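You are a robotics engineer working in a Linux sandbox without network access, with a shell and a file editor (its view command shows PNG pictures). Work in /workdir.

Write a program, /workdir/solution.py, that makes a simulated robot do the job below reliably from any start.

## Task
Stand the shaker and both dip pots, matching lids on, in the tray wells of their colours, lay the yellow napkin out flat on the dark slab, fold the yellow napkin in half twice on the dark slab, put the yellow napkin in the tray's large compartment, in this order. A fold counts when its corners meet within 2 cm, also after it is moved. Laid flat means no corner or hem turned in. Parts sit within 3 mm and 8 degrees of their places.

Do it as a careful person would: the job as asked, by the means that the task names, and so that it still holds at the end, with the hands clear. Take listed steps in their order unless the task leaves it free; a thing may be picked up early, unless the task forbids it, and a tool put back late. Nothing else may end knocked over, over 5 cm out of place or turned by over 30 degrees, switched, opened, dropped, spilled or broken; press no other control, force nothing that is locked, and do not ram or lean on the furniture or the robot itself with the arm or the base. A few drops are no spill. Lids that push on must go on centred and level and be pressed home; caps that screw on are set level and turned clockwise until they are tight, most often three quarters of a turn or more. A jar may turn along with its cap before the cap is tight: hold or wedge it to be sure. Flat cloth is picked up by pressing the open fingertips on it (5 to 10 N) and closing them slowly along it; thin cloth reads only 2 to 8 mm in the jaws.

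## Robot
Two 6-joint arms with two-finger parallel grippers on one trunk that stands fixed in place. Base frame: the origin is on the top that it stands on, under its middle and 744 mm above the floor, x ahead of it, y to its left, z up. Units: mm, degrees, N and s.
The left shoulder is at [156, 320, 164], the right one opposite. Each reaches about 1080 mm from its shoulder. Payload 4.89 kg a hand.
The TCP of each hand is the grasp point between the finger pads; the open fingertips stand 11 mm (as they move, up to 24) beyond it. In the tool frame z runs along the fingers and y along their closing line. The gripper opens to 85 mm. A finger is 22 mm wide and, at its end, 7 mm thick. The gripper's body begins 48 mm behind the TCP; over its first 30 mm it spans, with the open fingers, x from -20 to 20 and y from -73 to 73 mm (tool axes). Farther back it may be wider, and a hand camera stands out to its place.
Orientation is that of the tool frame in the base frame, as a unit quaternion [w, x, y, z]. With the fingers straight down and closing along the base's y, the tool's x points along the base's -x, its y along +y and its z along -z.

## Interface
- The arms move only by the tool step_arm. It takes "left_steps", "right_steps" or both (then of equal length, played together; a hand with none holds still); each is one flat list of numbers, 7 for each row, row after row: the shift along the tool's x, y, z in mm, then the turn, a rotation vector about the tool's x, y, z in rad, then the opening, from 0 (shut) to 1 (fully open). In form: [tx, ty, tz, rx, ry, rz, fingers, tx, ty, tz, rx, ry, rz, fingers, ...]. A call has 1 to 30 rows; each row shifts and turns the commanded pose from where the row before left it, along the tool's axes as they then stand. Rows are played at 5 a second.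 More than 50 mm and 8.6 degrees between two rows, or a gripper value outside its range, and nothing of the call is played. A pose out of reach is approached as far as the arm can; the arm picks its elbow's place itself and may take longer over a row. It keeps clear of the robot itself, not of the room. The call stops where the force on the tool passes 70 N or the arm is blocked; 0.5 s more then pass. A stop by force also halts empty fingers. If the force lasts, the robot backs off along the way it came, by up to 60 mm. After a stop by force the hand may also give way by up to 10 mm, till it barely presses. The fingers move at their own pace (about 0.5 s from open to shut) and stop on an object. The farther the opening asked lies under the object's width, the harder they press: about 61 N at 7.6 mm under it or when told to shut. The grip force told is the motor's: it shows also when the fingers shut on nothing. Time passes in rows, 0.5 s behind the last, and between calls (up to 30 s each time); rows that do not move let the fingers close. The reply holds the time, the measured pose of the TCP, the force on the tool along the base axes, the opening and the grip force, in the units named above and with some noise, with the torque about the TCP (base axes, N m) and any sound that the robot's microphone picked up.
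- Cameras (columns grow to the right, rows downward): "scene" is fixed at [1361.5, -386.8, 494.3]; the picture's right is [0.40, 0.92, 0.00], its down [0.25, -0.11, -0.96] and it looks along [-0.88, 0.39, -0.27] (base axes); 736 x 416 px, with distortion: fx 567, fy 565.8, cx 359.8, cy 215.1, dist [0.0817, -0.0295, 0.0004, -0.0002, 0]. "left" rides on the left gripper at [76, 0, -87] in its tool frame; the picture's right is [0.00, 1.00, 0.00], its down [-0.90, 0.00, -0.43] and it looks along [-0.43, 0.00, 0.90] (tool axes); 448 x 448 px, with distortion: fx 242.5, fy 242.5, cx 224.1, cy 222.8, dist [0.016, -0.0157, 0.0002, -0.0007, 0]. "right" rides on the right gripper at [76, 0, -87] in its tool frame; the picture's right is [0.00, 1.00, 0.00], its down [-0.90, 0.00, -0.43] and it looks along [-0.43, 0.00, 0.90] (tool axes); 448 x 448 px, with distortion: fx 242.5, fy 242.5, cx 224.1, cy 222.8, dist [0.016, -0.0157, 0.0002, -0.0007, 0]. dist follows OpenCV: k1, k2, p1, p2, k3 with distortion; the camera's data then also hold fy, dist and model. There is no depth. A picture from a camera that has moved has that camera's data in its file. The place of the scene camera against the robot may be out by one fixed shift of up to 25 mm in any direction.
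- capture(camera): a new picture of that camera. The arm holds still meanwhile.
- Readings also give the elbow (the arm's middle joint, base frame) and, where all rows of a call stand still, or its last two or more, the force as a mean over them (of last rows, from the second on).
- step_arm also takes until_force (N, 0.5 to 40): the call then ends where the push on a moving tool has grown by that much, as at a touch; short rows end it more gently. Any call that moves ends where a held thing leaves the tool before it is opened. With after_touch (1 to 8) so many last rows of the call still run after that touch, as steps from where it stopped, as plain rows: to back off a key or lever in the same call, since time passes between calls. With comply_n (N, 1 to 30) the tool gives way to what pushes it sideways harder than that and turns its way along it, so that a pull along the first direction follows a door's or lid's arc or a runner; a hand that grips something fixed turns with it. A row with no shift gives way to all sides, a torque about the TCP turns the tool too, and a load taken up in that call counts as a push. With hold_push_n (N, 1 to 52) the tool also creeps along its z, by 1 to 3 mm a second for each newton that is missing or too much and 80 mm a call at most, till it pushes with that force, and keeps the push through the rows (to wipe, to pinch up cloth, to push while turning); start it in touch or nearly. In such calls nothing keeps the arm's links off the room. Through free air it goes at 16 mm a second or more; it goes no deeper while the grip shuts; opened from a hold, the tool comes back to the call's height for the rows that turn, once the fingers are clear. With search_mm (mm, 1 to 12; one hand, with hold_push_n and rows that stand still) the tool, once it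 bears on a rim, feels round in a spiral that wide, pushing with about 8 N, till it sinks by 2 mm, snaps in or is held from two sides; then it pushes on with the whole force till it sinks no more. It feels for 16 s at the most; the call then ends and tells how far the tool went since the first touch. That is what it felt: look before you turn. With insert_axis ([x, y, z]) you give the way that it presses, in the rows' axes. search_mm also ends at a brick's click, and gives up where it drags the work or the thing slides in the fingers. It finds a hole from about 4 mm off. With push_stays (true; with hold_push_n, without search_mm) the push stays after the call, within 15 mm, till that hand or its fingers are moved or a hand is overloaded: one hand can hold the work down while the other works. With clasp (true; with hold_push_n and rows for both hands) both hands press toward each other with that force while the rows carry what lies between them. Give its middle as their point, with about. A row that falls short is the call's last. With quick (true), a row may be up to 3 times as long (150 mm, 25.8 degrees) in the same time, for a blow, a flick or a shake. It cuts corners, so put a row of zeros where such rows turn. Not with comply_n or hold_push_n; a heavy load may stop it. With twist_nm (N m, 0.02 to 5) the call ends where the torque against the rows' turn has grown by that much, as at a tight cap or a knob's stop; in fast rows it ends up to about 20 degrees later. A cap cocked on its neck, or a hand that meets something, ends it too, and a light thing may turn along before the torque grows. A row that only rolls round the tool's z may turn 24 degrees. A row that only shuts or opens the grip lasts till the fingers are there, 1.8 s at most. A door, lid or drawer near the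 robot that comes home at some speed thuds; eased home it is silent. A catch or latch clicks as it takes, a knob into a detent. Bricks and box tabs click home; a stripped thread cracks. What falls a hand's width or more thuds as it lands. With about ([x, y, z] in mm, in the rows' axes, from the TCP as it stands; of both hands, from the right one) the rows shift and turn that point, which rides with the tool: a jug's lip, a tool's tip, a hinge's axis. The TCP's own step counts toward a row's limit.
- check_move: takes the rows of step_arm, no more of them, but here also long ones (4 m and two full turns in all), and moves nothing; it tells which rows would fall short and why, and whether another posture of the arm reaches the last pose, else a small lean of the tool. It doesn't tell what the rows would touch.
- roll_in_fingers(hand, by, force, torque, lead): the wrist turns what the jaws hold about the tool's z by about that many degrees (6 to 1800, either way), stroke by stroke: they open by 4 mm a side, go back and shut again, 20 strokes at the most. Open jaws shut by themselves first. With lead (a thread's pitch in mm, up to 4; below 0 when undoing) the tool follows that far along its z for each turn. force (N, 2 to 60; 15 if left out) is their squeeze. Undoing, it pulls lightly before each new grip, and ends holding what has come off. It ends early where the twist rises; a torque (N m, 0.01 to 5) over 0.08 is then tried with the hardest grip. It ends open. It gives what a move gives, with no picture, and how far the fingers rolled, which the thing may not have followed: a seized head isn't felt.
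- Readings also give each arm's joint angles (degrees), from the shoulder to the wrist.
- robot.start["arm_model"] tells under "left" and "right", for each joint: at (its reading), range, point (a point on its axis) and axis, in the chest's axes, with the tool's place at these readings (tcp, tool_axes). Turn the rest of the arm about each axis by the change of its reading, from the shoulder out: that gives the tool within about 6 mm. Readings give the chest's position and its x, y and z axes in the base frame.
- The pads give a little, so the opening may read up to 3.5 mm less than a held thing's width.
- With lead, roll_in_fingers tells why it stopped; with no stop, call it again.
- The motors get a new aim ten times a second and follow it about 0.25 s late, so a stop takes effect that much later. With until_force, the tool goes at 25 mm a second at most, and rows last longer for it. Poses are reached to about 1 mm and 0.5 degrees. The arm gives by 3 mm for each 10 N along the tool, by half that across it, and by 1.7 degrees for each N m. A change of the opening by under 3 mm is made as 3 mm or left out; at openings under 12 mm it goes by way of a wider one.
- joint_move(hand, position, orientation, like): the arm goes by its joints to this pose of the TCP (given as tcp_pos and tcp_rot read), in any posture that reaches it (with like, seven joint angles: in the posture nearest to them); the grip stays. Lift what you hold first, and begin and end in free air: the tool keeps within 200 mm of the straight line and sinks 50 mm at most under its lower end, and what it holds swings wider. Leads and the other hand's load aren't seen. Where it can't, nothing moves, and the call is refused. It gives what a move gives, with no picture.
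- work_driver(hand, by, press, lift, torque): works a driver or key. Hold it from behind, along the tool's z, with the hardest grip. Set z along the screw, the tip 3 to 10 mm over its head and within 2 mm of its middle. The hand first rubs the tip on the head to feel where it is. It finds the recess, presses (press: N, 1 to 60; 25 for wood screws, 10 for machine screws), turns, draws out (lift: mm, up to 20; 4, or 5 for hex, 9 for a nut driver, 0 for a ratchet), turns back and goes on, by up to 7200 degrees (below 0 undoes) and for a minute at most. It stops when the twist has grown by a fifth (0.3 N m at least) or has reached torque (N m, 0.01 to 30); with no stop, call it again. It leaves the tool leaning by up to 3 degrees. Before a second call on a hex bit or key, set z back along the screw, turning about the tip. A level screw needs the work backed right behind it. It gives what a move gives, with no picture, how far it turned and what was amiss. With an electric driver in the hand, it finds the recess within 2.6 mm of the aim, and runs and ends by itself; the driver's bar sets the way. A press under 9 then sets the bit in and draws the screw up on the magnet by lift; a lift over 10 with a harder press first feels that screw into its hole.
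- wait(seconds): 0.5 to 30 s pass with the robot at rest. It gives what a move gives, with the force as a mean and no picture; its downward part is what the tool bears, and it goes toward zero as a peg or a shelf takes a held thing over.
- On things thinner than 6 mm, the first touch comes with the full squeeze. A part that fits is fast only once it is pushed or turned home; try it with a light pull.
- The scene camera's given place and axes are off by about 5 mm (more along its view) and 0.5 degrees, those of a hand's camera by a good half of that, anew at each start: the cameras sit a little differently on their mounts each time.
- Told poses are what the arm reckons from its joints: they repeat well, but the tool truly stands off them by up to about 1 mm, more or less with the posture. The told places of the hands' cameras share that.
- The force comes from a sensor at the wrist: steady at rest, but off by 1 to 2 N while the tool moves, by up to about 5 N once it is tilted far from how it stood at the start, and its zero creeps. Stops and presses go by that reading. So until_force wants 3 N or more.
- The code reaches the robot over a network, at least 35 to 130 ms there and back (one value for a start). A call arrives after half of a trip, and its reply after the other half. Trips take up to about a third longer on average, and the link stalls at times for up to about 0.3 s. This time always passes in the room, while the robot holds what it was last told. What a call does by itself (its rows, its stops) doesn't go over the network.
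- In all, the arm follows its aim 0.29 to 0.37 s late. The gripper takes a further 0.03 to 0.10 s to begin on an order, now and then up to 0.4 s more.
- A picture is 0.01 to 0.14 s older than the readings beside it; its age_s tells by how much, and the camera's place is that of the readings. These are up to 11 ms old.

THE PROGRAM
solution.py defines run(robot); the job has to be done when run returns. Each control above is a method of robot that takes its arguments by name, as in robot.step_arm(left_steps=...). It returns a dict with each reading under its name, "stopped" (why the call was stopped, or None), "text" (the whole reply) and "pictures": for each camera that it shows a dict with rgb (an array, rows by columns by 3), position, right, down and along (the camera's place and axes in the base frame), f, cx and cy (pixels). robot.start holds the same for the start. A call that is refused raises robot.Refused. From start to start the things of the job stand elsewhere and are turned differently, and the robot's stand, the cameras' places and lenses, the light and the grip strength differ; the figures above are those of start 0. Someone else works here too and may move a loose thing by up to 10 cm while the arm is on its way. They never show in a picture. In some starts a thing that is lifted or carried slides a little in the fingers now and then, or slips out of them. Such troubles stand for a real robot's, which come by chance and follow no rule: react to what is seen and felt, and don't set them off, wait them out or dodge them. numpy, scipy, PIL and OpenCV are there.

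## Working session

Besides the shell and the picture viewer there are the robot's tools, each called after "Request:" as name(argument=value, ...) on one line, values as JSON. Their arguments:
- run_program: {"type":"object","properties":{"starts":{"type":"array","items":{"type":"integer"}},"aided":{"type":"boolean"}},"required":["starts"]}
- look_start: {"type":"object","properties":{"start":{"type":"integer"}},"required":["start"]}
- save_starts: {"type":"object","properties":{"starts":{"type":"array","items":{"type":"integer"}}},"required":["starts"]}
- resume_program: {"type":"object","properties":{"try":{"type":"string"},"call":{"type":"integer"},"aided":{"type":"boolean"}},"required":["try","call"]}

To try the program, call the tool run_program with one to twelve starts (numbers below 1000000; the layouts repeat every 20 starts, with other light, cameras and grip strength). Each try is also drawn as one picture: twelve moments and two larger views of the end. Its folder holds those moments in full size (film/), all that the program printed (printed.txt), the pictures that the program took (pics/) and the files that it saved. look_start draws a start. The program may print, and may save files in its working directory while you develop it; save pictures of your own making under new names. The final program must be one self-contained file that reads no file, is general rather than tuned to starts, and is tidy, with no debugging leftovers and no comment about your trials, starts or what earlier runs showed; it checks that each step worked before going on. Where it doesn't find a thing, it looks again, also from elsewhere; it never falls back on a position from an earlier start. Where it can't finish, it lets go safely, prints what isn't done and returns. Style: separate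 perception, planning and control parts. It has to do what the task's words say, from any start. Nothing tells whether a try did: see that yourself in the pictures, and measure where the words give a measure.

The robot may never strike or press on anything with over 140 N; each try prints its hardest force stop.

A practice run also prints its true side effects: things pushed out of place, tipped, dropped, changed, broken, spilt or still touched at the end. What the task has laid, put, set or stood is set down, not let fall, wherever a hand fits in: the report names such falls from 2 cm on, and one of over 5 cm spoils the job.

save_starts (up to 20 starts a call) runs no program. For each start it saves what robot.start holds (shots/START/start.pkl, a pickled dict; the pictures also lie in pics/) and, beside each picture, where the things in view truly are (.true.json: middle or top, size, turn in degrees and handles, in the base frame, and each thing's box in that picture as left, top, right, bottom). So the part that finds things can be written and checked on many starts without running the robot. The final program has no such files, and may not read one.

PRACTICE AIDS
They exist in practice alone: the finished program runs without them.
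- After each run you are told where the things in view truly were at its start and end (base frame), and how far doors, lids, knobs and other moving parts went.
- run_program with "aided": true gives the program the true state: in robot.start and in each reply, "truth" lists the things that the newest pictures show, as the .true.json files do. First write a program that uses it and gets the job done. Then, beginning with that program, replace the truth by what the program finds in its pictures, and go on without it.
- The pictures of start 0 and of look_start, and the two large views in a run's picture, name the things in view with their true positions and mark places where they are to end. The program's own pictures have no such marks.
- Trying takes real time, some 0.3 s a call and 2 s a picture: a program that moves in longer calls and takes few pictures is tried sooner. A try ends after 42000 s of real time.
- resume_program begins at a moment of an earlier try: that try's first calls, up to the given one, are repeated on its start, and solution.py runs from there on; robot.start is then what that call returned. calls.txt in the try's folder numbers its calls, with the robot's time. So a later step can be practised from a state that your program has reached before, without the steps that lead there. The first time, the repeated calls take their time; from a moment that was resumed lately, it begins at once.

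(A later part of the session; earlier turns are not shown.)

```bash
cd /workdir && wc -l src/*.py && cat src/00_head.py && cat src/45_drape.py
```

```text
  148 src/00_head.py
  175 src/10_view.py
  256 src/15_things.py
  100 src/20_napkin.py
   92 src/30_kin.py
  144 src/40_plan.py
  302 src/45_drape.py
  190 src/50_control.py
  114 src/52_draping.py
   96 src/55_eyes.py
  140 src/60_rigid.py
   84 src/70_folding.py
 1841 total
"""Set a tasting tray: shaker and lidded dip pots into their wells, then the napkin, laid flat and folded twice.

Units are mm, degrees and N; places are in the robot's base frame. The parts of this file:
geometry, perception (pictures -> places), planning (places -> poses and paths),
control (paths -> robot calls) and the job itself.
"""
import itertools
import re
from collections import namedtuple

import cv2
import numpy as np
from scipy import ndimage, optimize
from scipy.spatial.transform import Rotation

HANDS = ("left", "right")
OTHER = {"left": "right", "right": "left"}
UP = np.array([0.0, 0.0, 1.0])
FULL_OPENING = 85.0


class Trouble(Exception):
    """A step did not work out."""


class NoWay(Trouble):
    """An arm has no clear way to a pose."""


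# ======================================================================================
# Geometry
# ======================================================================================

Pose = namedtuple("Pose", "pos rot")
Capsules = namedtuple("Capsules", "starts ends radii")


def first(findings):
    """The first finding that isn't None, else None."""
    return next((finding for finding in findings if finding is not None), None)


def unit(v):
    v = np.asarray(v, float)
    return v / (np.linalg.norm(v, axis=-1, keepdims=True) + 1e-12)


def dot(a, b):
    return (a * b).sum(-1)


def span(a, b):
    """Level distance between two places."""
    return float(np.hypot(a[0] - b[0], a[1] - b[1]))


def at_height(xy, z):
    return np.array([xy[0], xy[1], z], float)


def heading(degrees):
    return np.array([np.cos(np.radians(degrees)), np.sin(np.radians(degrees))])


def bearing(v):
    return float(np.degrees(np.arctan2(v[1], v[0])))


def left_of(v):
    return np.array([-v[1], v[0]])


def wrap(degrees, period=360.0):
    return (degrees + period / 2) % period - period / 2


def ramp(value, low, high):
    return np.clip((value - low) / (high - low), 0, 1)


def turn(axis, degrees):
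    return Rotation.from_rotvec(np.radians(degrees) * unit(axis)).as_matrix()


def angle_between(rot_a, rot_b):
    return float(np.degrees(Rotation.from_matrix(rot_a.T @ rot_b).magnitude()))


def tool_rot(yaw=0.0, tilt=0.0):
    """Fingers down, closing across the heading `yaw`; `tilt` leans the hand toward that heading."""
    return turn(UP, yaw) @ np.diag([-1.0, 1.0, -1.0]) @ turn([0, 1, 0], tilt)


def leaned(rot, toward, degrees):
    """The orientation `rot` with the back of the hand leaned toward a level direction."""
    return turn([-toward[1], toward[0], 0.0], degrees) @ rot


def between(a, b, t):
    swing = Rotation.from_matrix(a.rot.T @ b.rot).as_rotvec()
    return Pose(a.pos + (b.pos - a.pos) * t, a.rot @ Rotation.from_rotvec(swing * t).as_matrix())


def shifted(pose, by):
    return Pose(pose.pos + np.asarray(by, float), pose.rot)


def stack(poses):
    return Pose(np.array([pose.pos for pose in poses]), np.array([pose.rot for pose in poses]))


def segment_distance(a0, a1, b0, b1):
    """Shortest distance between two line segments; works on arrays of them."""
    da, db, r = a1 - a0, b1 - b0, a0 - b0
    aa, bb, ab = dot(da, da) + 1e-9, dot(db, db) + 1e-9, dot(da, db)
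    ar, br = dot(da, r), dot(db, r)
    s = np.clip((ab * br - ar * bb) / (aa * bb - ab * ab + 1e-9), 0, 1)
    t = np.clip((ab * s + br) / bb, 0, 1)
    s = np.clip((ab * t - ar) / aa, 0, 1)
    return np.linalg.norm(r + da * s[..., None] - db * t[..., None], axis=-1)


def capsules(items):
    """Capsules from a list of (end, end, radius); the ends may be arrays of places."""
    starts, ends, radii = zip(*items)
    return Capsules(np.stack(starts, -2).astype(float), np.stack(ends, -2).astype(float), np.array(radii, float))


def part(shapes, which):
    return Capsules(shapes.starts[..., which, :], shapes.ends[..., which, :], shapes.radii[which])


def joined(*shapes):
    return Capsules(*(np.concatenate(field) for field in zip(*shapes)))


def gap(a, b):
    """Smallest gap between two sets of capsules."""
    distances = segment_distance(a.starts[..., :, None, :], a.ends[..., :, None, :],
                                 b.starts[..., None, :, :], b.ends[..., None, :, :])
    return (distances - a.radii[:, None] - b.radii).min((-2, -1))


def tip_reach(opening):
    """How far the fingertips stand beyond the TCP at an opening."""
    return np.interp(opening, [0, 12, 30, 43.3, 55.4, 68.5, 85.3], [23.7, 23.9, 23.3, 22, 19.7, 16.3, 10.5])




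# ======================================================================================
# Planning: cloth
# ======================================================================================

# Two hands stand `half` to either side of the middle; 0 means one hand. The fingers close along the forward
# heading, `yaw`. The middle is where they meet; open, they stand `ahead` of it. `hang` is the length of cloth
# that hangs under them once it is lifted. A hand with a forward `lean` scoops the cloth up at the table's edge;
# one without comes down on it from above.
Grasp = namedtuple("Grasp", "middle yaw half opening hang ahead lean", defaults=(0, 0))
Lay = namedtuple("Lay", "end yaw centre cost")  # where the grasp's middle and the cloth's end up; 0 is the best cost
Hold = namedtuple("Hold", "side turn tilt")  # one hand's side (1 is left), and its orientation against the heading


class Move(namedtuple("Move", "grasp lay leans holds")):
    """One move of the cloth. Its stances are rows of x, y, z, yaw, half, forward lean and opening (0 while holding)."""

    LEANS = ((0, 35), (0, 20), (0, 0))  # the choice of forward leans at the two ends of the laying, the best first
    TILTS = (0, 15, -15, 30, -30)
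    RELEASE, AWAY = 30, (22, 26)  # the opening that lets go, and the step forward and up that follows
    PACE = 12

    def over_grasp(self, ahead, up, opening=0.0, lean=0.0, spread=0.0):
        middle, yaw, half = self.grasp[:3]
        return [*middle + at_height(ahead * heading(yaw), up), yaw, half and half + spread, lean, opening]

    def over_end(self, ahead, up, opening=0.0, lean=0.0):
        yaw = self.grasp.yaw + wrap(self.lay.yaw - self.grasp.yaw)
        return [*self.lay.end + at_height(ahead * heading(yaw), up), yaw, max(self.grasp.half - 1.5, 0), lean, opening]

    def beyond_brink(self, out, up, opening):
        """The stance with the lower fingertip so far out from the table's edge."""
        lean = self.grasp.lean
        return self.over_grasp(np.sign(lean) * (out - opening / 2 * heading(lean)[0]), up, opening, lean)

    def reaching(self):
        _, _, _, opening, _, ahead, lean = self.grasp
        hover = self.over_grasp(ahead + lean / 2, TRAVEL_HEIGHT + 20, opening, spread=15)
        if lean:
            return [hover, *(self.beyond_brink(*place, opening) for place in ((45, 30), (40, -38), (7, -38)))]
        return [hover, self.over_grasp(ahead, 45, opening), self.over_grasp(ahead, 5, opening)]

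    def taking(self):
        if self.grasp.lean:
            return [self.beyond_brink(6, -4, 48), self.beyond_brink(2, 3, 9)]
        return [self.over_grasp(0, 5, spread=-1.5), self.over_grasp(0, 25, spread=-1.5)]

    def leaving(self):
        (ahead, up), lean = self.AWAY, self.leans[1]
        return [self.over_end(0, 8, self.RELEASE, lean), self.over_end(ahead, 8 + up, self.RELEASE, lean),
                self.over_end(30, TRAVEL_HEIGHT + 20, self.RELEASE)]

    def stances(self):
        return np.array([*self.reaching(), *self.taking(), *self.carrying(), *self.laying(), *self.leaving()])

    def cloth_room(self, things):
        return np.inf

    @staticmethod
    def poses(stances, hold):
        """A hand's poses at stances, whose heights are those of the lowest corner of a fingertip."""
        stances = np.asarray(stances)
        rots = Rotation.from_euler("ZY", stances[:, [3, 5]], degrees=True).as_matrix() @ tool_rot(hold.turn, hold.tilt)
        aside = hold.side * stances[:, 4] - 8 * np.sign(hold.turn * hold.tilt)
        raised = 11 * abs(rots[:, 2, 0]) + (7 + stances[:, 6] / 2) * abs(rots[:, 2, 1])
        tips = stances[:, :3] + np.c_[(aside * heading(stances[:, 3] + 90)).T, raised]
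        return Pose(tips - tip_reach(stances[:, 6:]) * rots[..., 2], rots)

    def stations(self, stances):
        """Stances as stations for `Arms.glide`."""
        ways = [map(Pose, *self.poses(stances, hold)) for hold in self.holds.values()]
        return [{hand: (pose, stance[6]) if stance[6] else pose for hand, pose in zip(self.holds, poses)}
                for stance, *poses in zip(stances, *ways)]


class Drape(Move):
    """The cloth is lifted till it hangs, and laid down again in a forward sweep.

    It is lifted by LIFT before it travels, and arrives with its end CRUISE above the table. That end brushes the
    table for the length BRUSH while the hands sink by DIP, and is drawn on by DRAG while the rest is laid.
    """

    LIFT, CRUISE, BRUSH, DIP, DRAG = 180, 40, 110, 24, 25

    def carrying(self):
        hang, inward = self.grasp.hang, -np.sign(self.grasp.ahead + self.grasp.lean)
        lifted = self.over_grasp(inward * min(self.LIFT, hang) / 2, self.LIFT, spread=-1.5)
        return np.linspace(lifted, np.add(self.laying()[0], [0, 0, self.CRUISE - 20, 0, 0, 0, 0]), 9)

    def laying(self):
        hang, (early, late) = self.grasp.hang, self.leans
        run = hang - self.DIP + self.DRAG + self.BRUSH
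        return [self.over_end(-run - 10, hang + 20, lean=early), self.over_end(-run, hang + 2, lean=early),
                *np.linspace(self.over_end(self.BRUSH - run, hang - self.DIP, lean=early), self.over_end(-25, 23, lean=late), 3),
                self.over_end(0, 8, lean=late)]

    def cloth_room(self, things):
        """The room that the hanging cloth leaves to things on its way."""
        stances = np.array([*self.carrying()[2:], *self.laying()])
        width = max(self.grasp.half + 30, 85) * np.c_[heading(stances[:, 3] + 90).T, np.zeros(len(stances))]
        drop = np.minimum(stances[:, 2:3] - self.lay.end[2], self.grasp.hang) * UP
        strips = [(stances[:, :3] + t * width, stances[:, :3] + t * width - drop, 6) for t in np.linspace(-1, 1, 9)]
        return gap(capsules(strips), things).min()


class Spread(Drape):
    LIFT, CRUISE, BRUSH, DIP, DRAG = 80, 60, 60, 30, 0
    LEANS, AWAY, PACE = ((0, -25), (0, 0), (20, 0), (-20, -20)), (30, 2), 20


class Stow(Drape):
    LIFT, CRUISE, BRUSH, DIP, DRAG = 230, 100, 50, 24, 10
    LEANS, AWAY = ((0, 35), (0, 20), (20, 20), (0, 0)), (30, 22)


class Turnover(Move):
    """One end of the cloth is turned over onto the other, like a page."""

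    LEANS, AWAY = ((0, 40), (0, 25), (0, 10), (-20, -10)), (36, 8)
    RISE, ROUNDNESS = 0.82, 1.45  # the arc's height, as a share of the page's length; 1 is a triangle and 2 an ellipse

    def carrying(self):
        angles = np.linspace(0, 180, 13)[1:-1]
        back, up = heading(angles) / np.linalg.norm(heading(angles), self.ROUNDNESS, axis=0)
        start, end = np.array([self.over_grasp(0, 8), self.over_end(0, 8)])
        arc = (start + end + back[:, None] * (start - end)) / 2
        arc[:, 2] += self.RISE * self.grasp.hang * up
        arc[:, 5] = np.interp(angles, (0, 60, 120, 180), (self.grasp.lean, self.leans[0], *self.leans))
        return arc

    def laying(self):
        return [self.over_end(0, 8, lean=self.leans[1])]


class Slide(Move):
    """The open fingertips rest on a crease, where the layers can't shift, and draw the cloth over the table."""

    LEANS, TILTS, PACE = ((0, 0),), (0,), 6

    def taking(self):
        return []

    def carrying(self):
        start, end = np.array([self.over_grasp(0, 5, self.grasp.opening), self.over_end(0, 5, self.grasp.opening)])
        swing, way = end[3] - start[3], np.linspace(start, end, 7)
        for stance, share in zip(way, np.linspace(0, 1, 7)):
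            chord = share * np.sinc(share * swing / 360) / np.sinc(swing / 360) * (end - start)[:3]
            stance[:3] = start[:3] + turn(UP, (share - 1) * swing / 2) @ chord
        return way

    laying = taking

    def leaving(self):
        return [self.over_end(0, up, self.grasp.opening) for up in (15, 45, TRAVEL_HEIGHT + 20)]


class ClothPlanner:
    """Chooses where the napkin is gripped and laid, and with which hands in which postures."""

    ENOUGH = 16.0
    HEM_DEPTH, RIDGE_OPENING, RIDGE_INSET = 36.5, 38.0, 14.0
    OVERHANG, SCOOP_LEANS, END_INSETS, CORNER_INSET = 24.0, (40, 30), (16, 24), 45.0
    PRESS_DEPTH, PRESS_OPENING = 10.0, 64.0

    def __init__(self, planner):
        self.planner, self.site = planner, planner.site

    def spreading(self, napkin, side):
        """The move that takes the napkin up by its straightest stretch of hem and lays it out on the slab."""
        edges = [edge for edge in napkin.edges(50) if 0.4 * side < span(edge.start, edge.end) < 1.08 * side]
        lays = self._lays_on_slab(side, side, side / 2 - self.HEM_DEPTH, range(0, 360, 10))
        for edge in sorted(edges, key=lambda edge: -span(edge.start, edge.end) - 200 * edge.square.sum()):
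            along = unit(edge.end - edge.start)
            insets = [np.interp(span(edge.start, edge.end), (200, 280), (32 if square else 13, 48)) for square in edge.square]
            ends = edge.start + insets[0] * along, edge.end - insets[1] * along
            grasp = self._edge_grasp(np.mean(ends, axis=0), bearing(along) - 90, span(*ends) / 2, self.HEM_DEPTH, side)
            spread = self._choose(Spread, [grasp], lays)
            if spread:
                return spread
        return None

    def halving(self, napkin, offset):
        """The move that pinches the napkin up along a middle line, so that its halves hang together.

        It is laid down with one end toward the table's front edge.
        """
        grasps = []
        for way in range(0, 360, 90):
            centre, yaw, length, width = napkin.box(self.site.slab.yaw + way)
            middle = self.site.ground(centre + offset @ heading(yaw) * heading(yaw))
            grasps.append(Grasp(middle, yaw, width / 2 - self.RIDGE_INSET, self.RIDGE_OPENING, length / 2 - 21))
        return self._choose(Drape, grasps, self._lays_on_slab(length / 2, width, length / 4 - 21, (90, -90)))

    def overhang(self, napkin, yaw):
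        """How far the two ends of the napkin's side toward a heading stick out over the table's front edge."""
        (centre, yaw, length, width), slab = napkin.box(yaw), self.site.slab
        ends = centre + length / 2 * heading(yaw) + np.outer((-0.4, 0.4), width * heading(yaw + 90))
        return (ends - slab.centre[:2]) @ heading(slab.yaw) - self.site.brink

    def sliding(self, napkin, yaw, crease, then):
        """The move that slides the folded napkin till its side toward a heading sticks out over the table's edge.

        Its last crease lies on that side's left (1) or right (-1). `then` plans the move that is to follow.
        """
        (centre, yaw, length, width), slab = napkin.box(yaw), self.site.slab
        ahead = length / 2 - self.OVERHANG - self.PRESS_OPENING / 2 - 16
        aside = napkin.chord(centre + ahead * heading(yaw), heading(yaw + 90 * crease))[1] - self.PRESS_DEPTH
        offset = np.array([ahead, crease * aside, 0])
        grasp = Grasp(self.site.ground(centre) + turn(UP, yaw) @ offset, yaw, 0, self.PRESS_OPENING, 0)
        drawn = (grasp.middle - slab.centre) @ slab.axes()[:, 1] + crease * (15 + 0.75 * abs(wrap(slab.yaw - yaw)) - aside)
        for left in sorted(range(-140, 141, 20), key=lambda left: abs(left - drawn) - 0.5 * crease * (left - drawn)):
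            goal = slab.centre + slab.axes() @ [self.site.brink + self.OVERHANG - length / 2, left, 0]
            slide = self._choose(Slide, [grasp], [Lay(goal + slab.axes() @ offset, slab.yaw, goal, 0)])
            if slide and then((goal[:2], slab.yaw, length, width), crease):
                return slide
        return None

    def quartering(self, box, crease):
        """The move that turns the halved napkin's outer end over onto the other."""
        (centre, yaw, length, width), (open_inset, crease_inset) = box, self.END_INSETS
        hinge, inward = self.site.ground(centre + (open_inset - crease_inset) / 2 * heading(yaw + 90 * crease)), turn(UP, yaw)[:, 0] * -1
        middle = self._on_brink(hinge, yaw)
        grasps = [Grasp(middle, self.site.slab.yaw + 180, (width - open_inset - crease_inset) / 2, FULL_OPENING,
                        span(middle, hinge), lean=-lean) for lean in self.SCOOP_LEANS]
        return self._choose(Turnover, grasps, [Lay(2 * hinge - middle - 4 * inward, 2 * yaw - grasps[0].yaw, hinge + length / 4 * inward, 0)])

    def stowing(self, box, crease):
        """The move that takes the folded napkin next to its loose corners and lays it in the tray."""
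        (centre, yaw, length, width), compartment = box, self.site.tray.compartment
        aside, hang = crease * (self.CORNER_INSET - width / 2), length - self.OVERHANG
        middle = self._on_brink(centre + aside * heading(yaw + 90), yaw)
        options = [(Grasp(middle, self.site.slab.yaw + 90 - 90 * face, 0, FULL_OPENING, hang, lean=face * lean),
                    Lay(compartment.centre + turn(UP, way) @ [hang - length / 2, face * aside, 0], way, compartment.centre, 0))
                   for face, lean, way in itertools.product((1, -1), self.SCOOP_LEANS, compartment.yaw + np.arange(0, 360, 90))]
        return self._choose_among(Stow, options)

    def _on_brink(self, place, yaw):
        """Where the line from a place along a heading crosses the table's front edge."""
        slab = self.site.slab
        way = (self.site.brink - (place[:2] - slab.centre[:2]) @ heading(slab.yaw)) / heading(yaw - slab.yaw)[0]
        return at_height(place[:2] + way * heading(yaw), self.site.level)

    def _edge_grasp(self, place, yaw, half, depth, length):
        """One finger pins the cloth at a depth from its edge, and the other pushes the edge up to it."""
        opening = depth + 8
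        return Grasp(self.site.ground(place - depth * heading(yaw)), yaw, half, opening, length - depth, ahead=opening / 2)

    def _lays_on_slab(self, depth, width, lead, ways):
        """Lays toward some headings that leave a cloth of this size on the slab, its middle `lead` behind the hands."""
        slab, lays = self.site.slab, []
        corners = np.array(list(itertools.product((-depth / 2, depth / 2), (-width / 2, width / 2), [0])))
        for way, ahead, left in itertools.product(ways, (12, 36), (0, 36, -36)):
            centre, axes = slab.centre + slab.axes() @ [ahead, left, 0], turn(UP, slab.yaw + way)
            if slab.beyond(centre + corners @ axes.T).max() < -6:
                cost = 0.12 * np.hypot(ahead - 12, left) + 0.1 * abs(wrap(way, 90))
                lays.append(Lay(centre + lead * axes[:, 0], slab.yaw + way, centre, cost))
        return lays

    def _choose(self, kind, grasps, lays):
        return self._choose_among(kind, itertools.product(grasps, lays))

    def _choose_among(self, kind, options):
        """The best move of a kind with one of some (grasp, lay) pairs; None if there is none."""
        moves = [(lay.cost + 0.04 * abs(wrap(lay.yaw - grasp.yaw)) + 6 * rank - 0.8 * abs(grasp.lean), kind(grasp, lay, leans, None))
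                 for (grasp, lay), (rank, leans) in itertools.product(options, enumerate(kind.LEANS))]
        things = self.site.obstacles()
        best, most = None, -np.inf
        for cost, move in sorted(moves, key=lambda option: option[0]):
            if most > self.ENOUGH - cost - 8:
                break
            if move.cloth_room(TRUNK if things is None else joined(TRUNK, things)) > 0:
                for hands in (HANDS, HANDS[::-1]):
                    worth, holds = self._pair(move, *hands) if move.grasp.half else self._single(move, hands[0])
                    if worth - cost > most:
                        best, most = move._replace(holds=holds), worth - cost
        return best

    def _holds(self, move, hand, side):
        """The holds with which a hand gets through a move on its own, each with its postures and its room."""
        holds, stances = [Hold(side, *way) for way in itertools.product((90, -90), move.TILTS)], move.stances()
        postures = arm_joints(hand, stack([move.poses(stances, hold) for hold in holds]))
        rooms = self.planner.room(hand, postures, stances[:, 6], things=self.site.obstacles()).min(-1)
        smooth = abs(np.diff(postures, axis=1)).max((1, 2)) < 100
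        return [option for option, usable in zip(zip(holds, postures, rooms), smooth & (rooms > 1)) if usable]

    def _best(self, options):
        """Of (room, holds) pairs, the worth and the holds of the best one."""
        rated = [(min(room, self.ENOUGH) - sum((hold.tilt / 10) ** 2 for hold in holds.values()), holds)
                 for room, holds in options if room > 1]
        return max(rated, key=lambda option: option[0], default=(-np.inf, None))

    def _single(self, move, hand):
        return self._best((min(room, self.planner.room_from_resting(hand, postures)), {hand: hold})
                          for hold, postures, room in self._holds(move, hand, 0))

    def _pair(self, move, *hands):
        sides = [[(hold, arm_shape(hand, postures, move.stances()[:, 6])[1], room)
                  for hold, postures, room in self._holds(move, hand, side)] for hand, side in zip(hands, (1, -1))]
        pairs = (zip(*pair) for pair in itertools.product(*sides))
        return self._best((min(*rooms, mutual_room(*links).min(), stand_room(*links[::-1]).min()), dict(zip(hands, holds)))
                          for holds, links, rooms in pairs)
```

```bash
cd /workdir && cat src/52_draping.py && cat src/70_folding.py
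```

```text
class Draping:
    """Plays the moves of the cloth."""

    PRESSES = (6.0, 8.0, 10.0)
    GENTLE_OPENING, LEAST_WIDTH, LEAST_SQUEEZE = 2.0, 1.0, 4.0

    def __init__(self, arms):
        self.arms = arms

    def run(self, move):
        """Plays a whole move. Returns whether the fingers got hold of the cloth."""
        arms, reach = self.arms, move.stations(move.reaching())
        hover, *later = move.stations(move.stances())
        arms.travel({hand: pose for hand, (pose, _) in hover.items()}, later)
        arms.move(*reach, step=25)
        held = (self.slide if isinstance(move, Slide) else self.carry)(move)
        if held:
            opened, aside, above = move.stations(move.leaving())
            arms.glide(opened, opened, opened)
            arms.move(aside, step=10)
            arms.move(above)
        else:
            arms.move(*reach[::-1], step=20)
        arms.grip({hand: FULL_OPENING for hand in move.holds})
        return held

    def carry(self, move):
        """Takes the cloth up, lets it come to rest and lays it on its place."""
        if not (self.scoop if move.grasp.lean else self.take)(move):
            return False
        way, laying = move.stations(move.carrying()), move.stations(move.laying())
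        if isinstance(move, Drape):
            self.follow(way, 30)
            way = laying[:1] * 4
        self.follow(way + laying, move.PACE)
        return True

    def slide(self, move):
        arms, (hand,) = self.arms, move.holds
        arms.press([hand], self.SLIDE_PRESS)
        way = [station[hand][0] for station in move.stations(move.carrying())]
        rise = (arms.aim[hand].pos[2] - way[0].pos[2] + self.SLIDE_RISE) * UP
        self.check(arms.glide(*[{hand: shifted(pose, rise)} for pose in way], step=move.PACE, **self.SLIDE_HOW))
        return True

    SLIDE_PRESS, SLIDE_RISE, SLIDE_HOW = 3, 0, {}

    def scoop(self, move):
        """Closes the fingers round the cloth that sticks out over the table's edge. Returns whether all hold."""
        self.arms.move(*move.stations(move.taking()), step=5, gradual=True)
        self.arms.grip({hand: 0 for hand in move.holds})
        return not self.empty(move)

    def empty(self, move):
        return [hand for hand in move.holds if self.arms.width(hand) < self.LEAST_WIDTH]

    def take(self, drape):
        """Pinches the cloth and raises it a little; a hand that comes up empty tries again. Returns whether all hold."""
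        arms, empty = self.arms, list(drape.holds)
        *_, ready, low, raised = drape.stations(drape.reaching() + drape.taking())
        for press in self.PRESSES:
            self.pinch(drape.grasp, empty, press)
            self.follow([raised], 12)
            empty = self.empty(drape)
            if not empty:
                return True
            arms.grip({hand: drape.grasp.opening for hand in empty})
            arms.glide({**low, **{hand: ready[hand] for hand in empty}}, step=10)
        arms.grip({hand: drape.grasp.opening for hand in drape.holds})
        return False

    def pinch(self, grasp, hands, press):
        """Presses the open fingertips on the cloth and closes them slowly along it, no harder than it takes."""
        arms = self.arms
        arms.press(hands, press)
        self.close(grasp, hands, self.GENTLE_OPENING)
        arms.glide({hand: shifted(arms.aim[hand], (2 + arms.GIVE * press) * UP) for hand in hands})
        self.secure(hands)

    def close(self, grasp, hands, goal):
        """Closes the fingers step by step, with their tips on one level."""
        arms, start = self.arms, self.arms.opening[hands[0]]

        def closing(aim, opening):
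            slide = at_height(grasp.ahead * (opening - start) / grasp.opening * heading(grasp.yaw), 0.7 * (opening < 9))
            return shifted(aim, slide - (tip_reach(opening) - tip_reach(start)) * aim.rot[:, 2]), opening

        openings = np.linspace(start, goal, int((start - goal) / 7) + 2)[1:]
        self.check(arms.play({hand: [closing(arms.aim[hand], opening) for opening in openings] for hand in hands}))

    def secure(self, hands):
        """Shuts those hands fully that don't feel the cloth."""
        loose = {hand: 0 for hand in hands if self.arms.squeeze(hand) < self.LEAST_SQUEEZE}
        if loose:
            self.arms.grip(loose)

    def follow(self, stations, step):
        """Goes through stations, and goes on if a hand loses the cloth, so that the other still lays it down."""
        for _ in range(3):
            if not self.check(self.arms.glide(*stations, step=step)):
                break
            distances = [sum(np.linalg.norm(pose.pos - self.arms.aim[hand].pos) for hand, pose in station.items())
                         for station in stations]
            stations = stations[np.argmin(distances):]
        self.secure(stations[-1])

    @staticmethod
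    def check(stopped):
        """Returns whether a call ended because cloth slipped out; any other stop is trouble."""
        if stopped and "left the tool" not in stopped:
            raise Trouble("a move with the napkin " + stopped)
        return bool(stopped)


# ======================================================================================
# The job: the napkin
# ======================================================================================

class Folding:
    """Lays the napkin out flat, folds it twice and puts it into the tray."""

    CRUMPLED, FLAT, HALVED, QUARTERED, STOWED = range(5)
    STEPS = ("laid out flat", "folded once", "folded twice", "in the tray")
    MOVES, WAYS = 12, 5

    def __init__(self, eyes):
        self.eyes, self.arms, self.site = eyes, eyes.arms, eyes.site
        self.planner, self.draping = ClothPlanner(eyes.planner), Draping(eyes.arms)
        self.stage = self.CRUMPLED
        self.side = 1.54 * self.site.slab.half
        self.place, self.reach = self.site.slab.centre, 225
        self.lead = self.front = 0.0
        self.crease = 1

    def run(self):
        """Returns the steps that are not done."""
        for moves_left in range(self.MOVES, -1, -1):
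            try:
                napkin = self.look()
                self.stage = self.judge(napkin)
                if self.stage == self.STOWED or not moves_left:
                    break
                self.advance(napkin)
            except Trouble as trouble:
                print("napkin: %s" % trouble)
                self.arms.let_go()
        return self.STEPS[self.stage:]

    def look(self):
        return self.eyes.see_napkin(self.place, self.reach)

    def judge(self, napkin):
        _, _, *sides = napkin.box(0)
        short, long = np.sort(sides) / self.side
        if napkin.is_flat():
            self.side = max(sides)
            return self.FLAT
        if self.stage >= self.FLAT and long > 0.92 and 0.45 < short < 0.56 and napkin.area > 0.86 * np.prod(sides):
            return self.HALVED
        if self.stage >= self.HALVED and long < 0.62:
            return self.STOWED if self.site.tray.compartment.beyond(napkin.centre) < 0 else self.QUARTERED
        return self.CRUMPLED

    def plan(self, napkin):
        if self.stage == self.CRUMPLED:
            return self.planner.spreading(napkin, self.side)
        if self.stage == self.FLAT:
            return self.planner.halving(napkin, self.SHIFT * heading(self.lead))
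        step = self.planner.quartering if self.stage == self.HALVED else self.planner.stowing
        if abs(self.planner.overhang(napkin, self.front) - self.planner.OVERHANG).max() < 8:
            return step(napkin.box(self.front), self.crease)
        return self.planner.sliding(napkin, self.front, self.crease, step)

    SHIFT = 3.5

    def note(self, move):
        """Keeps track of where the napkin lies after a move, and which way round."""
        self.lead, self.place, self.front = move.lay.yaw, move.lay.centre, self.site.slab.yaw
        if isinstance(move, Turnover):
            self.front, self.reach = self.front - 90 * self.crease, 140
        elif self.stage < self.HALVED:
            self.crease, self.reach = np.sign(wrap(self.lead - self.front)), (225, 200)[self.stage]

    def advance(self, napkin):
        """Makes the next move, by the first way that the arms can go."""
        for _ in range(self.WAYS):
            drape = self.plan(napkin)
            if drape is None:
                break
            try:
                if self.draping.run(drape):
                    self.note(drape)
                return
            except NoWay:
                continue
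        raise Trouble("the arms don't reach it")
```

```bash
cd /workdir && cat src/50_control.py src/55_eyes.py src/60_rigid.py
```

```text
# ======================================================================================
# Control
# ======================================================================================

class Arms:
    """Turns poses in the base frame into the robot's relative steps, and keeps its latest readings."""

    MAX_ROWS = 30
    GIVE = 0.22  # mm by which a hand on cloth yields to each newton
    FELL_SHORT = "fell short"

    def __init__(self, robot, planner):
        self.robot = robot
        self.planner = planner
        self.readings = robot.start
        self.aim = {hand: self.pose(hand) for hand in HANDS}
        self.opening = {hand: 0.0 if self.readings[hand + "_grip_force"] > 5 else min(self.width(hand), FULL_OPENING)
                        for hand in HANDS}

    def pose(self, hand):
        w, x, y, z = self.readings[hand + "_tcp_rot"]
        return Pose(np.array(self.readings[hand + "_tcp_pos"], float), Rotation.from_quat([x, y, z, w]).as_matrix())

    def width(self, hand):
        return float(self.readings[hand + "_width"])

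    def squeeze(self, hand):
        return float(self.readings[hand + "_grip_force"])

    def force(self, hand):
        return np.array(self.readings[hand + "_ft_force"], float)

    def joints(self, hand):
        reckoned = arm_joints(hand, self.aim[hand])
        return np.delete(self.readings[hand + "_joint angles"], 2) if np.isnan(reckoned).any() else reckoned

    def wait(self, seconds=0.5):
        self.readings = self.robot.wait(seconds=seconds)

    def picture(self, camera):
        return self.robot.capture(camera=camera)["pictures"][camera]

    def _rows(self, hand, path):
        rows, last = [], self.aim[hand]
        for pose, opening in path:
            rows += [*(last.rot.T @ (pose.pos - last.pos)), *Rotation.from_matrix(last.rot.T @ pose.rot).as_rotvec(),
                     np.clip(opening / FULL_OPENING, 0, 1)]
            last = pose
        return [float(value) for value in rows]

    def _rebase(self, hands, trust):
        for hand in hands:
            self.aim[hand] = between(self.aim[hand], self.pose(hand), trust)

    def _astray(self, hand):
        pose, aim = self.pose(hand), self.aim[hand]
        slack = 0.5 * np.linalg.norm(self.force(hand))
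        return np.linalg.norm(pose.pos - aim.pos) > 7 + slack or angle_between(pose.rot, aim.rot) > 3 + slack / 2

    def play(self, paths, **options):
        """Plays one (pose, opening) a row for each hand. Returns why it stopped early, or None."""
        for start in range(0, len(next(iter(paths.values()))), self.MAX_ROWS):
            parts = {hand: path[start:start + self.MAX_ROWS] for hand, path in paths.items()}
            steps = {hand + "_steps": self._rows(hand, part) for hand, part in parts.items()}
            self.readings = self.robot.step_arm(**steps, **options)
            stopped = self.readings["stopped"]
            for hand, part in parts.items():
                self.aim[hand], self.opening[hand] = part[-1]
            if not stopped and not options and any(map(self._astray, parts)):
                self.wait()
                stopped = self.FELL_SHORT if any(map(self._astray, parts)) else None
            if stopped or options:
                self._rebase(parts, 1.0)
            if stopped:
                return stopped
        return None

    def glide(self, *stations, step=45.0, gradual=False, **options):
        """Straight moves through stations, each {hand: pose} or {hand: (pose, opening)}, at `step` mm a row.

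        The fingers take a new opening at once, or `gradual`ly along the way.
        """
        now = {hand: (self.aim[hand], self.opening[hand]) for station in stations for hand in station}
        paths = {hand: [] for hand in now}
        for station in stations:
            goal = {**now, **{hand: (to, now[hand][1]) if isinstance(to, Pose) else to for hand, to in station.items()}}
            rows = int(np.ceil(max(max(np.linalg.norm(goal[hand][0].pos - now[hand][0].pos) / step,
                                       angle_between(goal[hand][0].rot, now[hand][0].rot) / 8.0, 1) for hand in now)))
            for hand in now:
                (start, was), (end, opening) = now[hand], goal[hand]
                paths[hand] += [(between(start, end, share), opening + gradual * (1 - share) * (was - opening))
                                for share in np.linspace(0, 1, rows + 1)[1:]]
            now = goal
        return self.play(paths, **options)

    def move(self, *stations, **how):
        """A glide through free air, where a stop is trouble."""
        stopped = self.glide(*stations, **how)
        if stopped:
            raise (NoWay if stopped == self.FELL_SHORT else Trouble)("a move " + stopped)
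        self._rebase(stations[-1], 0.5)

    def grip(self, openings):
        return self.play({hand: [(self.aim[hand], opening)] * 2 for hand, opening in openings.items()})

    def touch(self, hand, depth, force=3.0, step=3.0):
        """Goes straight down till the tool meets something. Returns whether it did."""
        return bool(self.glide({hand: shifted(self.aim[hand], -depth * UP)}, step=step, until_force=force))

    def press(self, hands, force):
        """Lowers hands from just over the table till each bears on it with this force."""
        self.wait()
        free = {hand: self.force(hand)[2] for hand in hands}
        for _ in range(12):
            missing = {hand: force - self.force(hand)[2] + free[hand] for hand in hands}
            if max(map(abs, missing.values())) < 0.7 + 0.06 * force:
                return
            self.play({hand: [(shifted(self.aim[hand], -(1.5 if lack > force - 0.5 else self.GIVE * lack) * UP),
                               self.opening[hand])] * 3 for hand, lack in missing.items()})

    def bearing_point(self, hand, height):
        """Presses down lightly and backs off; the change in the load tells where, at a height, the tool bears."""
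        start, loads = self.aim[hand], []
        for rise in (-1.5, 2.5):
            self.play({hand: [(shifted(start, rise * UP), self.opening[hand])] * 4})
            loads.append(np.append(self.force(hand), self.readings[hand + "_wrist_torque"]))
        force, torque = np.split(loads[0] - loads[1], 2)
        lever = (height - start.pos[2]) * force[:2] + left_of(torque)
        return at_height(start.pos[:2] + lever / max(force[2], 1.0), height)

    def rise(self, *hands):
        """Lifts hands straight up to the height for travel."""
        top = self.planner.site.level + TRAVEL_HEIGHT + 30
        low = {hand: shifted(self.aim[hand], (top - self.aim[hand].pos[2]) * UP)
               for hand in hands if self.aim[hand].pos[2] < top - 20}
        if low:
            self.glide(low)

    def let_go(self):
        """Sets down whatever the hands still hold, opens them and lifts them clear."""
        for hand in HANDS:
            if self.width(hand) > max(self.opening[hand] + 3, 8):
                self.touch(hand, self.aim[hand].pos[2] - self.planner.site.level - 20, force=5, step=5)
        self.grip({hand: min(self.width(hand) + 20, FULL_OPENING) for hand in HANDS})
        self.rise(*HANDS)
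        self.grip({hand: FULL_OPENING for hand in HANDS})

    def _swing(self, hand, goal):
        """Takes an arm to a posture by a clear way. Returns whether there was one."""
        if abs(goal - self.joints(hand)).max() < 0.05:
            return True
        route = self.planner.route(hand, self.joints(hand), goal, self.joints(OTHER[hand]))
        if route is None:
            return False
        fine = np.vstack([np.linspace(a, b, int(abs(b - a).max() * 3) + 2) for a, b in zip(route, route[1:])])
        poses, path = [Pose(*pose) for pose in zip(*arm_shape(hand, fine)[0])], [self.aim[hand]]
        for pose, following in zip(poses, poses[1:]):
            if np.linalg.norm(following.pos - path[-1].pos) > 47 or angle_between(following.rot, path[-1].rot) > 7.9:
                path.append(pose)
        try:
            self.move(*[{hand: pose} for pose in path[1:] + poses[-1:] * 3], step=49)
        except NoWay:
            return False
        return True

    def make_way(self, hand, poses, cone):
        """Moves the other arm out of the way of poses that this hand is to take, and out of its camera's cone."""
        other = OTHER[hand]
        work = arm_joints(hand, stack(poses))
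        work = np.vstack([np.linspace(self.joints(hand), work[0], 6), work])
        self.rise(*HANDS)
        self._swing(other, self.planner.best_rest(other, self.joints(other), work, cone))

    def travel(self, station, then=(), cone=None):
        """Takes the hands of a station to their raised poses, and makes sure that they can go on through others."""
        leader = next(iter(station))
        paths = {hand: [(to[hand], 0) if isinstance(to[hand], Pose) else to[hand] for to in then] for hand in station}
        self.make_way(leader, [station[leader], *(pose for pose, _ in paths[leader])], cone)
        for hand, pose in station.items():
            if not self._swing(hand, arm_joints(hand, pose)):
                self._give_up(hand, pose)
        if then:
            steps = {hand + "_steps": self._rows(hand, path) for hand, path in paths.items()}
            short = re.search(r"(left|right) hand would fall short: rows? (\d+)", self.robot.check_move(**steps)["text"])
            if short:
                self._give_up(short[1], paths[short[1]][int(short[2]) - 1][0])

    def _give_up(self, hand, pose):
        self.planner.unreached[hand].append(arm_joints(hand, pose))
        raise NoWay("no clear way for the %s arm" % hand)


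class Eyes:
    """Takes the hand cameras to where they are needed, and keeps the site up to date with what they show."""

    CALIBRATION_VIEWS = ((-90, 400, 17), (0, 430, 40), (90, 400, 17), (180, 330, 5))  # yaw, distance, tilt
    THINGS = (("red", "pot"), ("green", "pot"), ("red", "lid"), ("green", "lid"), ("grey", "shaker"))

    def __init__(self, arms):
        self.arms, self.planner, self.site = arms, arms.planner, arms.planner.site
        self.mounts = {hand: np.zeros(6) for hand in HANDS}
        self.whites = {hand: 1.0 for hand in HANDS}
        self.overviews = []

    def view(self, hand):
        own, other = (arm_shape(side, self.arms.joints(side))[1] for side in (hand, OTHER[hand]))
        return View(self.arms.picture(hand), self.mounts[hand], self.whites[hand], joined(part(own, ARM), other, TRUNK))

    def aim_at(self, target, distance, hands=None, yaws=range(0, 360, 20), tilts=(17, 32, 2), sight=17):
        """Brings a camera to look at a place, from above if it can. Returns its hand, or None."""
        hands = hands or (HANDS if target[1] > 150 else HANDS[::-1])
        for tilt, hand, _ in itertools.product(tilts, hands, range(2)):
            rots = np.array([tool_rot(yaw, tilt) for yaw in yaws])
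            pose = self.planner.view_pose(hand, np.asarray(target, float), distance, self.arms.joints(hand), rots, sight)
            if pose is not None:
                try:
                    self.arms.travel({hand: pose}, cone=view_cone(pose, target))
                    return hand
                except NoWay:
                    continue
        return None

    def look(self, target, distance, **how):
        """A view of a place, in a list that is empty if no camera gets there."""
        hand = self.aim_at(target, distance, **how)
        return [self.view(hand)] if hand else []

    def _assume_wall(self, normal):
        """Till the table's end has been seen, the room is taken to end where the left arm does."""
        links = arm_shape("left", self.arms.joints("left"))[1]
        self.site.wall = normal, (np.maximum(links.starts @ normal, links.ends @ normal) + links.radii).max() + 18

    def find_bearings(self):
        """Finds the slab, and by its edges the table's height and how the cameras truly sit."""
        self._assume_wall(np.array([0.0, 1.0, 0.0]))
        slab = first(find_slab(view) for side in (-40, 140, -200) for view in self.look((320, side, 0), 520))
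        if slab is None:
            raise Trouble("the dark slab isn't to be seen")
        self._assume_wall(slab.axes()[:, 1])
        pictures = [(hand, self.arms.picture(hand)) for hand in HANDS[::-1] for yaw, distance, tilt in self.CALIBRATION_VIEWS
                    if self.aim_at(slab.centre, distance, [hand], MIRROR[hand][1] * (yaw + np.arange(-40, 41, 20)), (tilt, 17))]
        self.site.slab, self.mounts = calibrate(pictures, slab)
        self.site.level = self.site.slab.centre[2]
        views = {hand: [View(picture, self.mounts[hand]) for side, picture in pictures if side == hand] for hand in HANDS}
        self.whites = {hand: table_white(views[hand], self.site.slab) if views[hand] else 1.0 for hand in HANDS}
        self.site.brink = find_brink(views["left"] + views["right"], self.site.slab)

    def survey(self):
        """Looks over the whole table, each time from other places, and finds its end."""
        slab, self.overviews = self.site.slab, []
        for ahead, left in ((0, 430), (-200, 130), (20, -130), (-200, -350), (60, -450)):
            target = slab.centre + slab.axes() @ at_height((ahead, left) + self.planner.random.uniform(-30, 30, 2), 0)
            self.overviews += self.look(target, 500)
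        self.site.wall = find_wall(self.overviews, slab) or self.site.wall

    def take_stock(self):
        """Finds the tray and all things anew, and makes sure of each from close by."""
        self.survey()
        site, grid = self.site, self.site.grid()
        pattern = site.tray or tray_from_wells(site.level * UP, at_height((2 * WELL_PITCH, 0), site.level), 90)
        guess = find_tray(self.overviews, grid, pattern, ["well", "pot", "lid"] if site.tray else ["well"])
        tray = guess and first(measure_tray(view, guess) for view in self.look(guess.wells["grey"].foot, 290))
        if tray is None:
            raise Trouble("the tray isn't to be seen")
        site.tray, site.things = tray, {key: in_place(tray, key) for key in site.seated}
        for key in self.THINGS:
            if key not in site.seated:
                guesses = likely_things(self.overviews, grid, site.free_room(grid) < 20, *key, tray.scale)
                guesses = [guess._replace(foot=site.ground(guess.foot)) for guess in guesses] + [in_place(tray, key)]
                found = first(measure_thing(view, guess) for guess in guesses for view in self.look(guess.circle(), 270))
                if found:
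                    site.things[key] = found

    def see_napkin(self, place, reach):
        """The napkin from above, which is thought to lie within a reach of a place; else it is sought farther."""
        site, views = self.site, []
        squarely = site.slab.yaw + np.add.outer((0, 90, 180, 270), (-15, 0, 15)).ravel()
        for distance, off in ((max(2.35 * reach, 280), 0), (520, 0), (520, 130), (520, 130), (520, 200)):
            target = site.ground(place[:2] + off * heading(self.planner.random.uniform(0, 360)))
            views += (self.look(target, distance, yaws=squarely, tilts=(8, 20), sight=8)
                      or self.look(target, distance, tilts=(8, 20, 32), sight=8))
            grid = level_grid(place, 600, 1.0, site.ground(place)[2] + 3)
            napkin = views and find_napkin(views, grid, site.on_tray(grid))
            if napkin:
                return napkin
        raise Trouble("the napkin isn't to be seen")


# ======================================================================================
# The job: shaker, pots and lids
# ======================================================================================

class Setting:
    """Stands the shaker and the pots in their wells and puts the lids on."""

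    ORDER = (("grey", "shaker"), ("red", "pot"), ("green", "pot"), ("red", "lid"), ("green", "lid"))
    TRIES, WAYS, NUDGES = 5, 8, 7

    def __init__(self, eyes):
        self.eyes, self.arms, self.planner, self.site = eyes, eyes.arms, eyes.planner, eyes.site

    def run(self):
        """Returns the things that are not in their places."""
        seated, stale = self.site.seated, True
        for key in self.ORDER:
            for _ in range(self.TRIES):
                if key in seated or key[1] == "lid" and (key[0], "pot") not in seated:
                    break
                try:
                    if stale:
                        self.eyes.take_stock()
                    self.bring(key)
                    seated.append(key)
                    stale = False
                except Trouble as trouble:
                    print("%s %s: %s" % (*key, trouble))
                    self.arms.let_go()
                    stale = True
        return [key for key in self.ORDER if key not in seated]

    def bring(self, key):
        """Takes a thing to its place by the first way that the arms can go."""
        if key not in self.site.things:
            raise Trouble("it isn't to be seen")
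        holder = holder_of(self.site.tray, key)
        for _ in range(self.WAYS):
            thing = self.site.things[key]
            plan = self.plan(thing, holder.seat())
            try:
                if plan is None:
                    self.pass_over(thing, holder.seat())
                elif self.carry(thing, holder.seat(), *plan, holder):
                    return
            except NoWay:
                continue
        raise Trouble("it doesn't come home")

    def plan(self, thing, foot):
        return self.planner.transfer(thing, foot, {hand: self.arms.joints(hand) for hand in HANDS})

    def pass_over(self, thing, goal):
        """Stands a thing on a bare part of the slab, where it can be gripped anew."""
        for view in self.eyes.look(self.site.slab.centre, 480):
            for spot in bare_spots(view, self.site):
                plan = self.plan(thing, spot)
                if plan and self.plan(thing._replace(foot=spot), goal):
                    return self.carry(thing, spot, *plan)
        raise Trouble("no arm reaches both it and its place")

    def carry(self, thing, foot, hand, take_rot, put_rot, holder=None):
        """Takes a thing to a place, or into its holder there. Returns whether it is seen and felt to sit right."""
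        thing = self.take(hand, thing, take_rot)
        try:
            self.hover(hand, thing._replace(foot=foot), put_rot)
            if holder:
                foot = self.measure(hand, holder).seat()
        except Trouble:
            if self.holds(hand, thing):
                self.hover(hand, thing, take_rot)
                self.put(hand, thing, take_rot, nudges=0)
            raise
        thing = thing._replace(foot=foot)
        proud = self.put(hand, thing, put_rot, self.NUDGES if holder else 0)
        self.site.things[thing.key] = self.measure(hand, thing)
        off = span(self.site.things[thing.key].foot, foot)
        print("put", thing.key, hand, round(np.degrees(np.arcsin(put_rot[2, 0]))), round(proud, 1), round(off, 1))  # DEBUG
        return off < (3.5 if proud < 2.5 else 1.5)

    def hover(self, hand, thing, rot):
        look, *descent = [{hand: pose} for pose in grip_line(thing, rot, self.site.level)]
        self.arms.travel(look, descent, thing.shape.width + GRIP_MARGIN)

    def measure(self, hand, thing):
        seen = measure_thing(self.eyes.view(hand), thing)
        if seen is None:
            raise Trouble("the %s %s isn't where it should be" % thing.key)
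        return seen

    def holds(self, hand, thing):
        return abs(self.arms.width(hand) - thing.shape.width) < 5.5

    def take(self, hand, thing, rot):
        """Looks at a thing once more, grips it and lifts it. Returns it as it stood."""
        self.hover(hand, thing, rot)
        thing = self.measure(hand, thing)
        look, over, near, hold = grip_line(thing, rot, self.site.level)
        wide = min(thing.shape.width + GRIP_MARGIN, FULL_OPENING)
        self.arms.move({hand: (over, wide)}, {hand: near}, step=30)
        met = self.arms.glide({hand: hold}, step=5, until_force=6)
        if not met:
            self.arms.grip({hand: thing.shape.width - 10})
        if met or not self.holds(hand, thing):
            self.arms.grip({hand: wide})
            self.arms.move({hand: near}, {hand: over}, {hand: look})
            raise Trouble("the fingers didn't get round it")
        self.arms.move({hand: near}, step=13)
        self.arms.move({hand: over}, {hand: look}, step=35)
        return thing

    def put(self, hand, thing, rot, nudges):
        """Sets the held thing down on its foot's place and lets go. Returns how much too high it came to rest.

        Where it catches on a rim, it is lifted a little and nudged away from the side that bore.
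        Where it bears under its middle it stands flat, and has only slid in the fingers.
        """
        arms = self.arms
        look, over, near, hold = grip_line(thing, rot, self.site.level)
        if not self.holds(hand, thing):
            raise Trouble("it slipped out of the fingers")
        arms.move({hand: over}, {hand: near}, step=30)
        for nudges_left in range(nudges, -1, -1):
            arms.touch(hand, arms.aim[hand].pos[2] - hold.pos[2] + 5, step=1.5)
            off = arms.pose(hand).pos - hold.pos
            if off[2] < 2 or not nudges_left:
                break
            foot = thing.foot + off
            away = foot - arms.bearing_point(hand, foot[2])
            print("nudge", off.round(1), away.round())  # DEBUG
            if np.linalg.norm(away) < 0.35 * thing.shape.girth:
                arms.touch(hand, 8, step=1.5)
                off[2] = 0.0
                break
            arms.glide({hand: shifted(arms.aim[hand], 1.4 * unit(away))})
        arms.grip({hand: thing.shape.width + 16})
        arms.move({hand: shifted(arms.aim[hand], 26 * UP)}, {hand: over}, *[{hand: (look, FULL_OPENING)}] * 3, step=30)
        return off[2]
```

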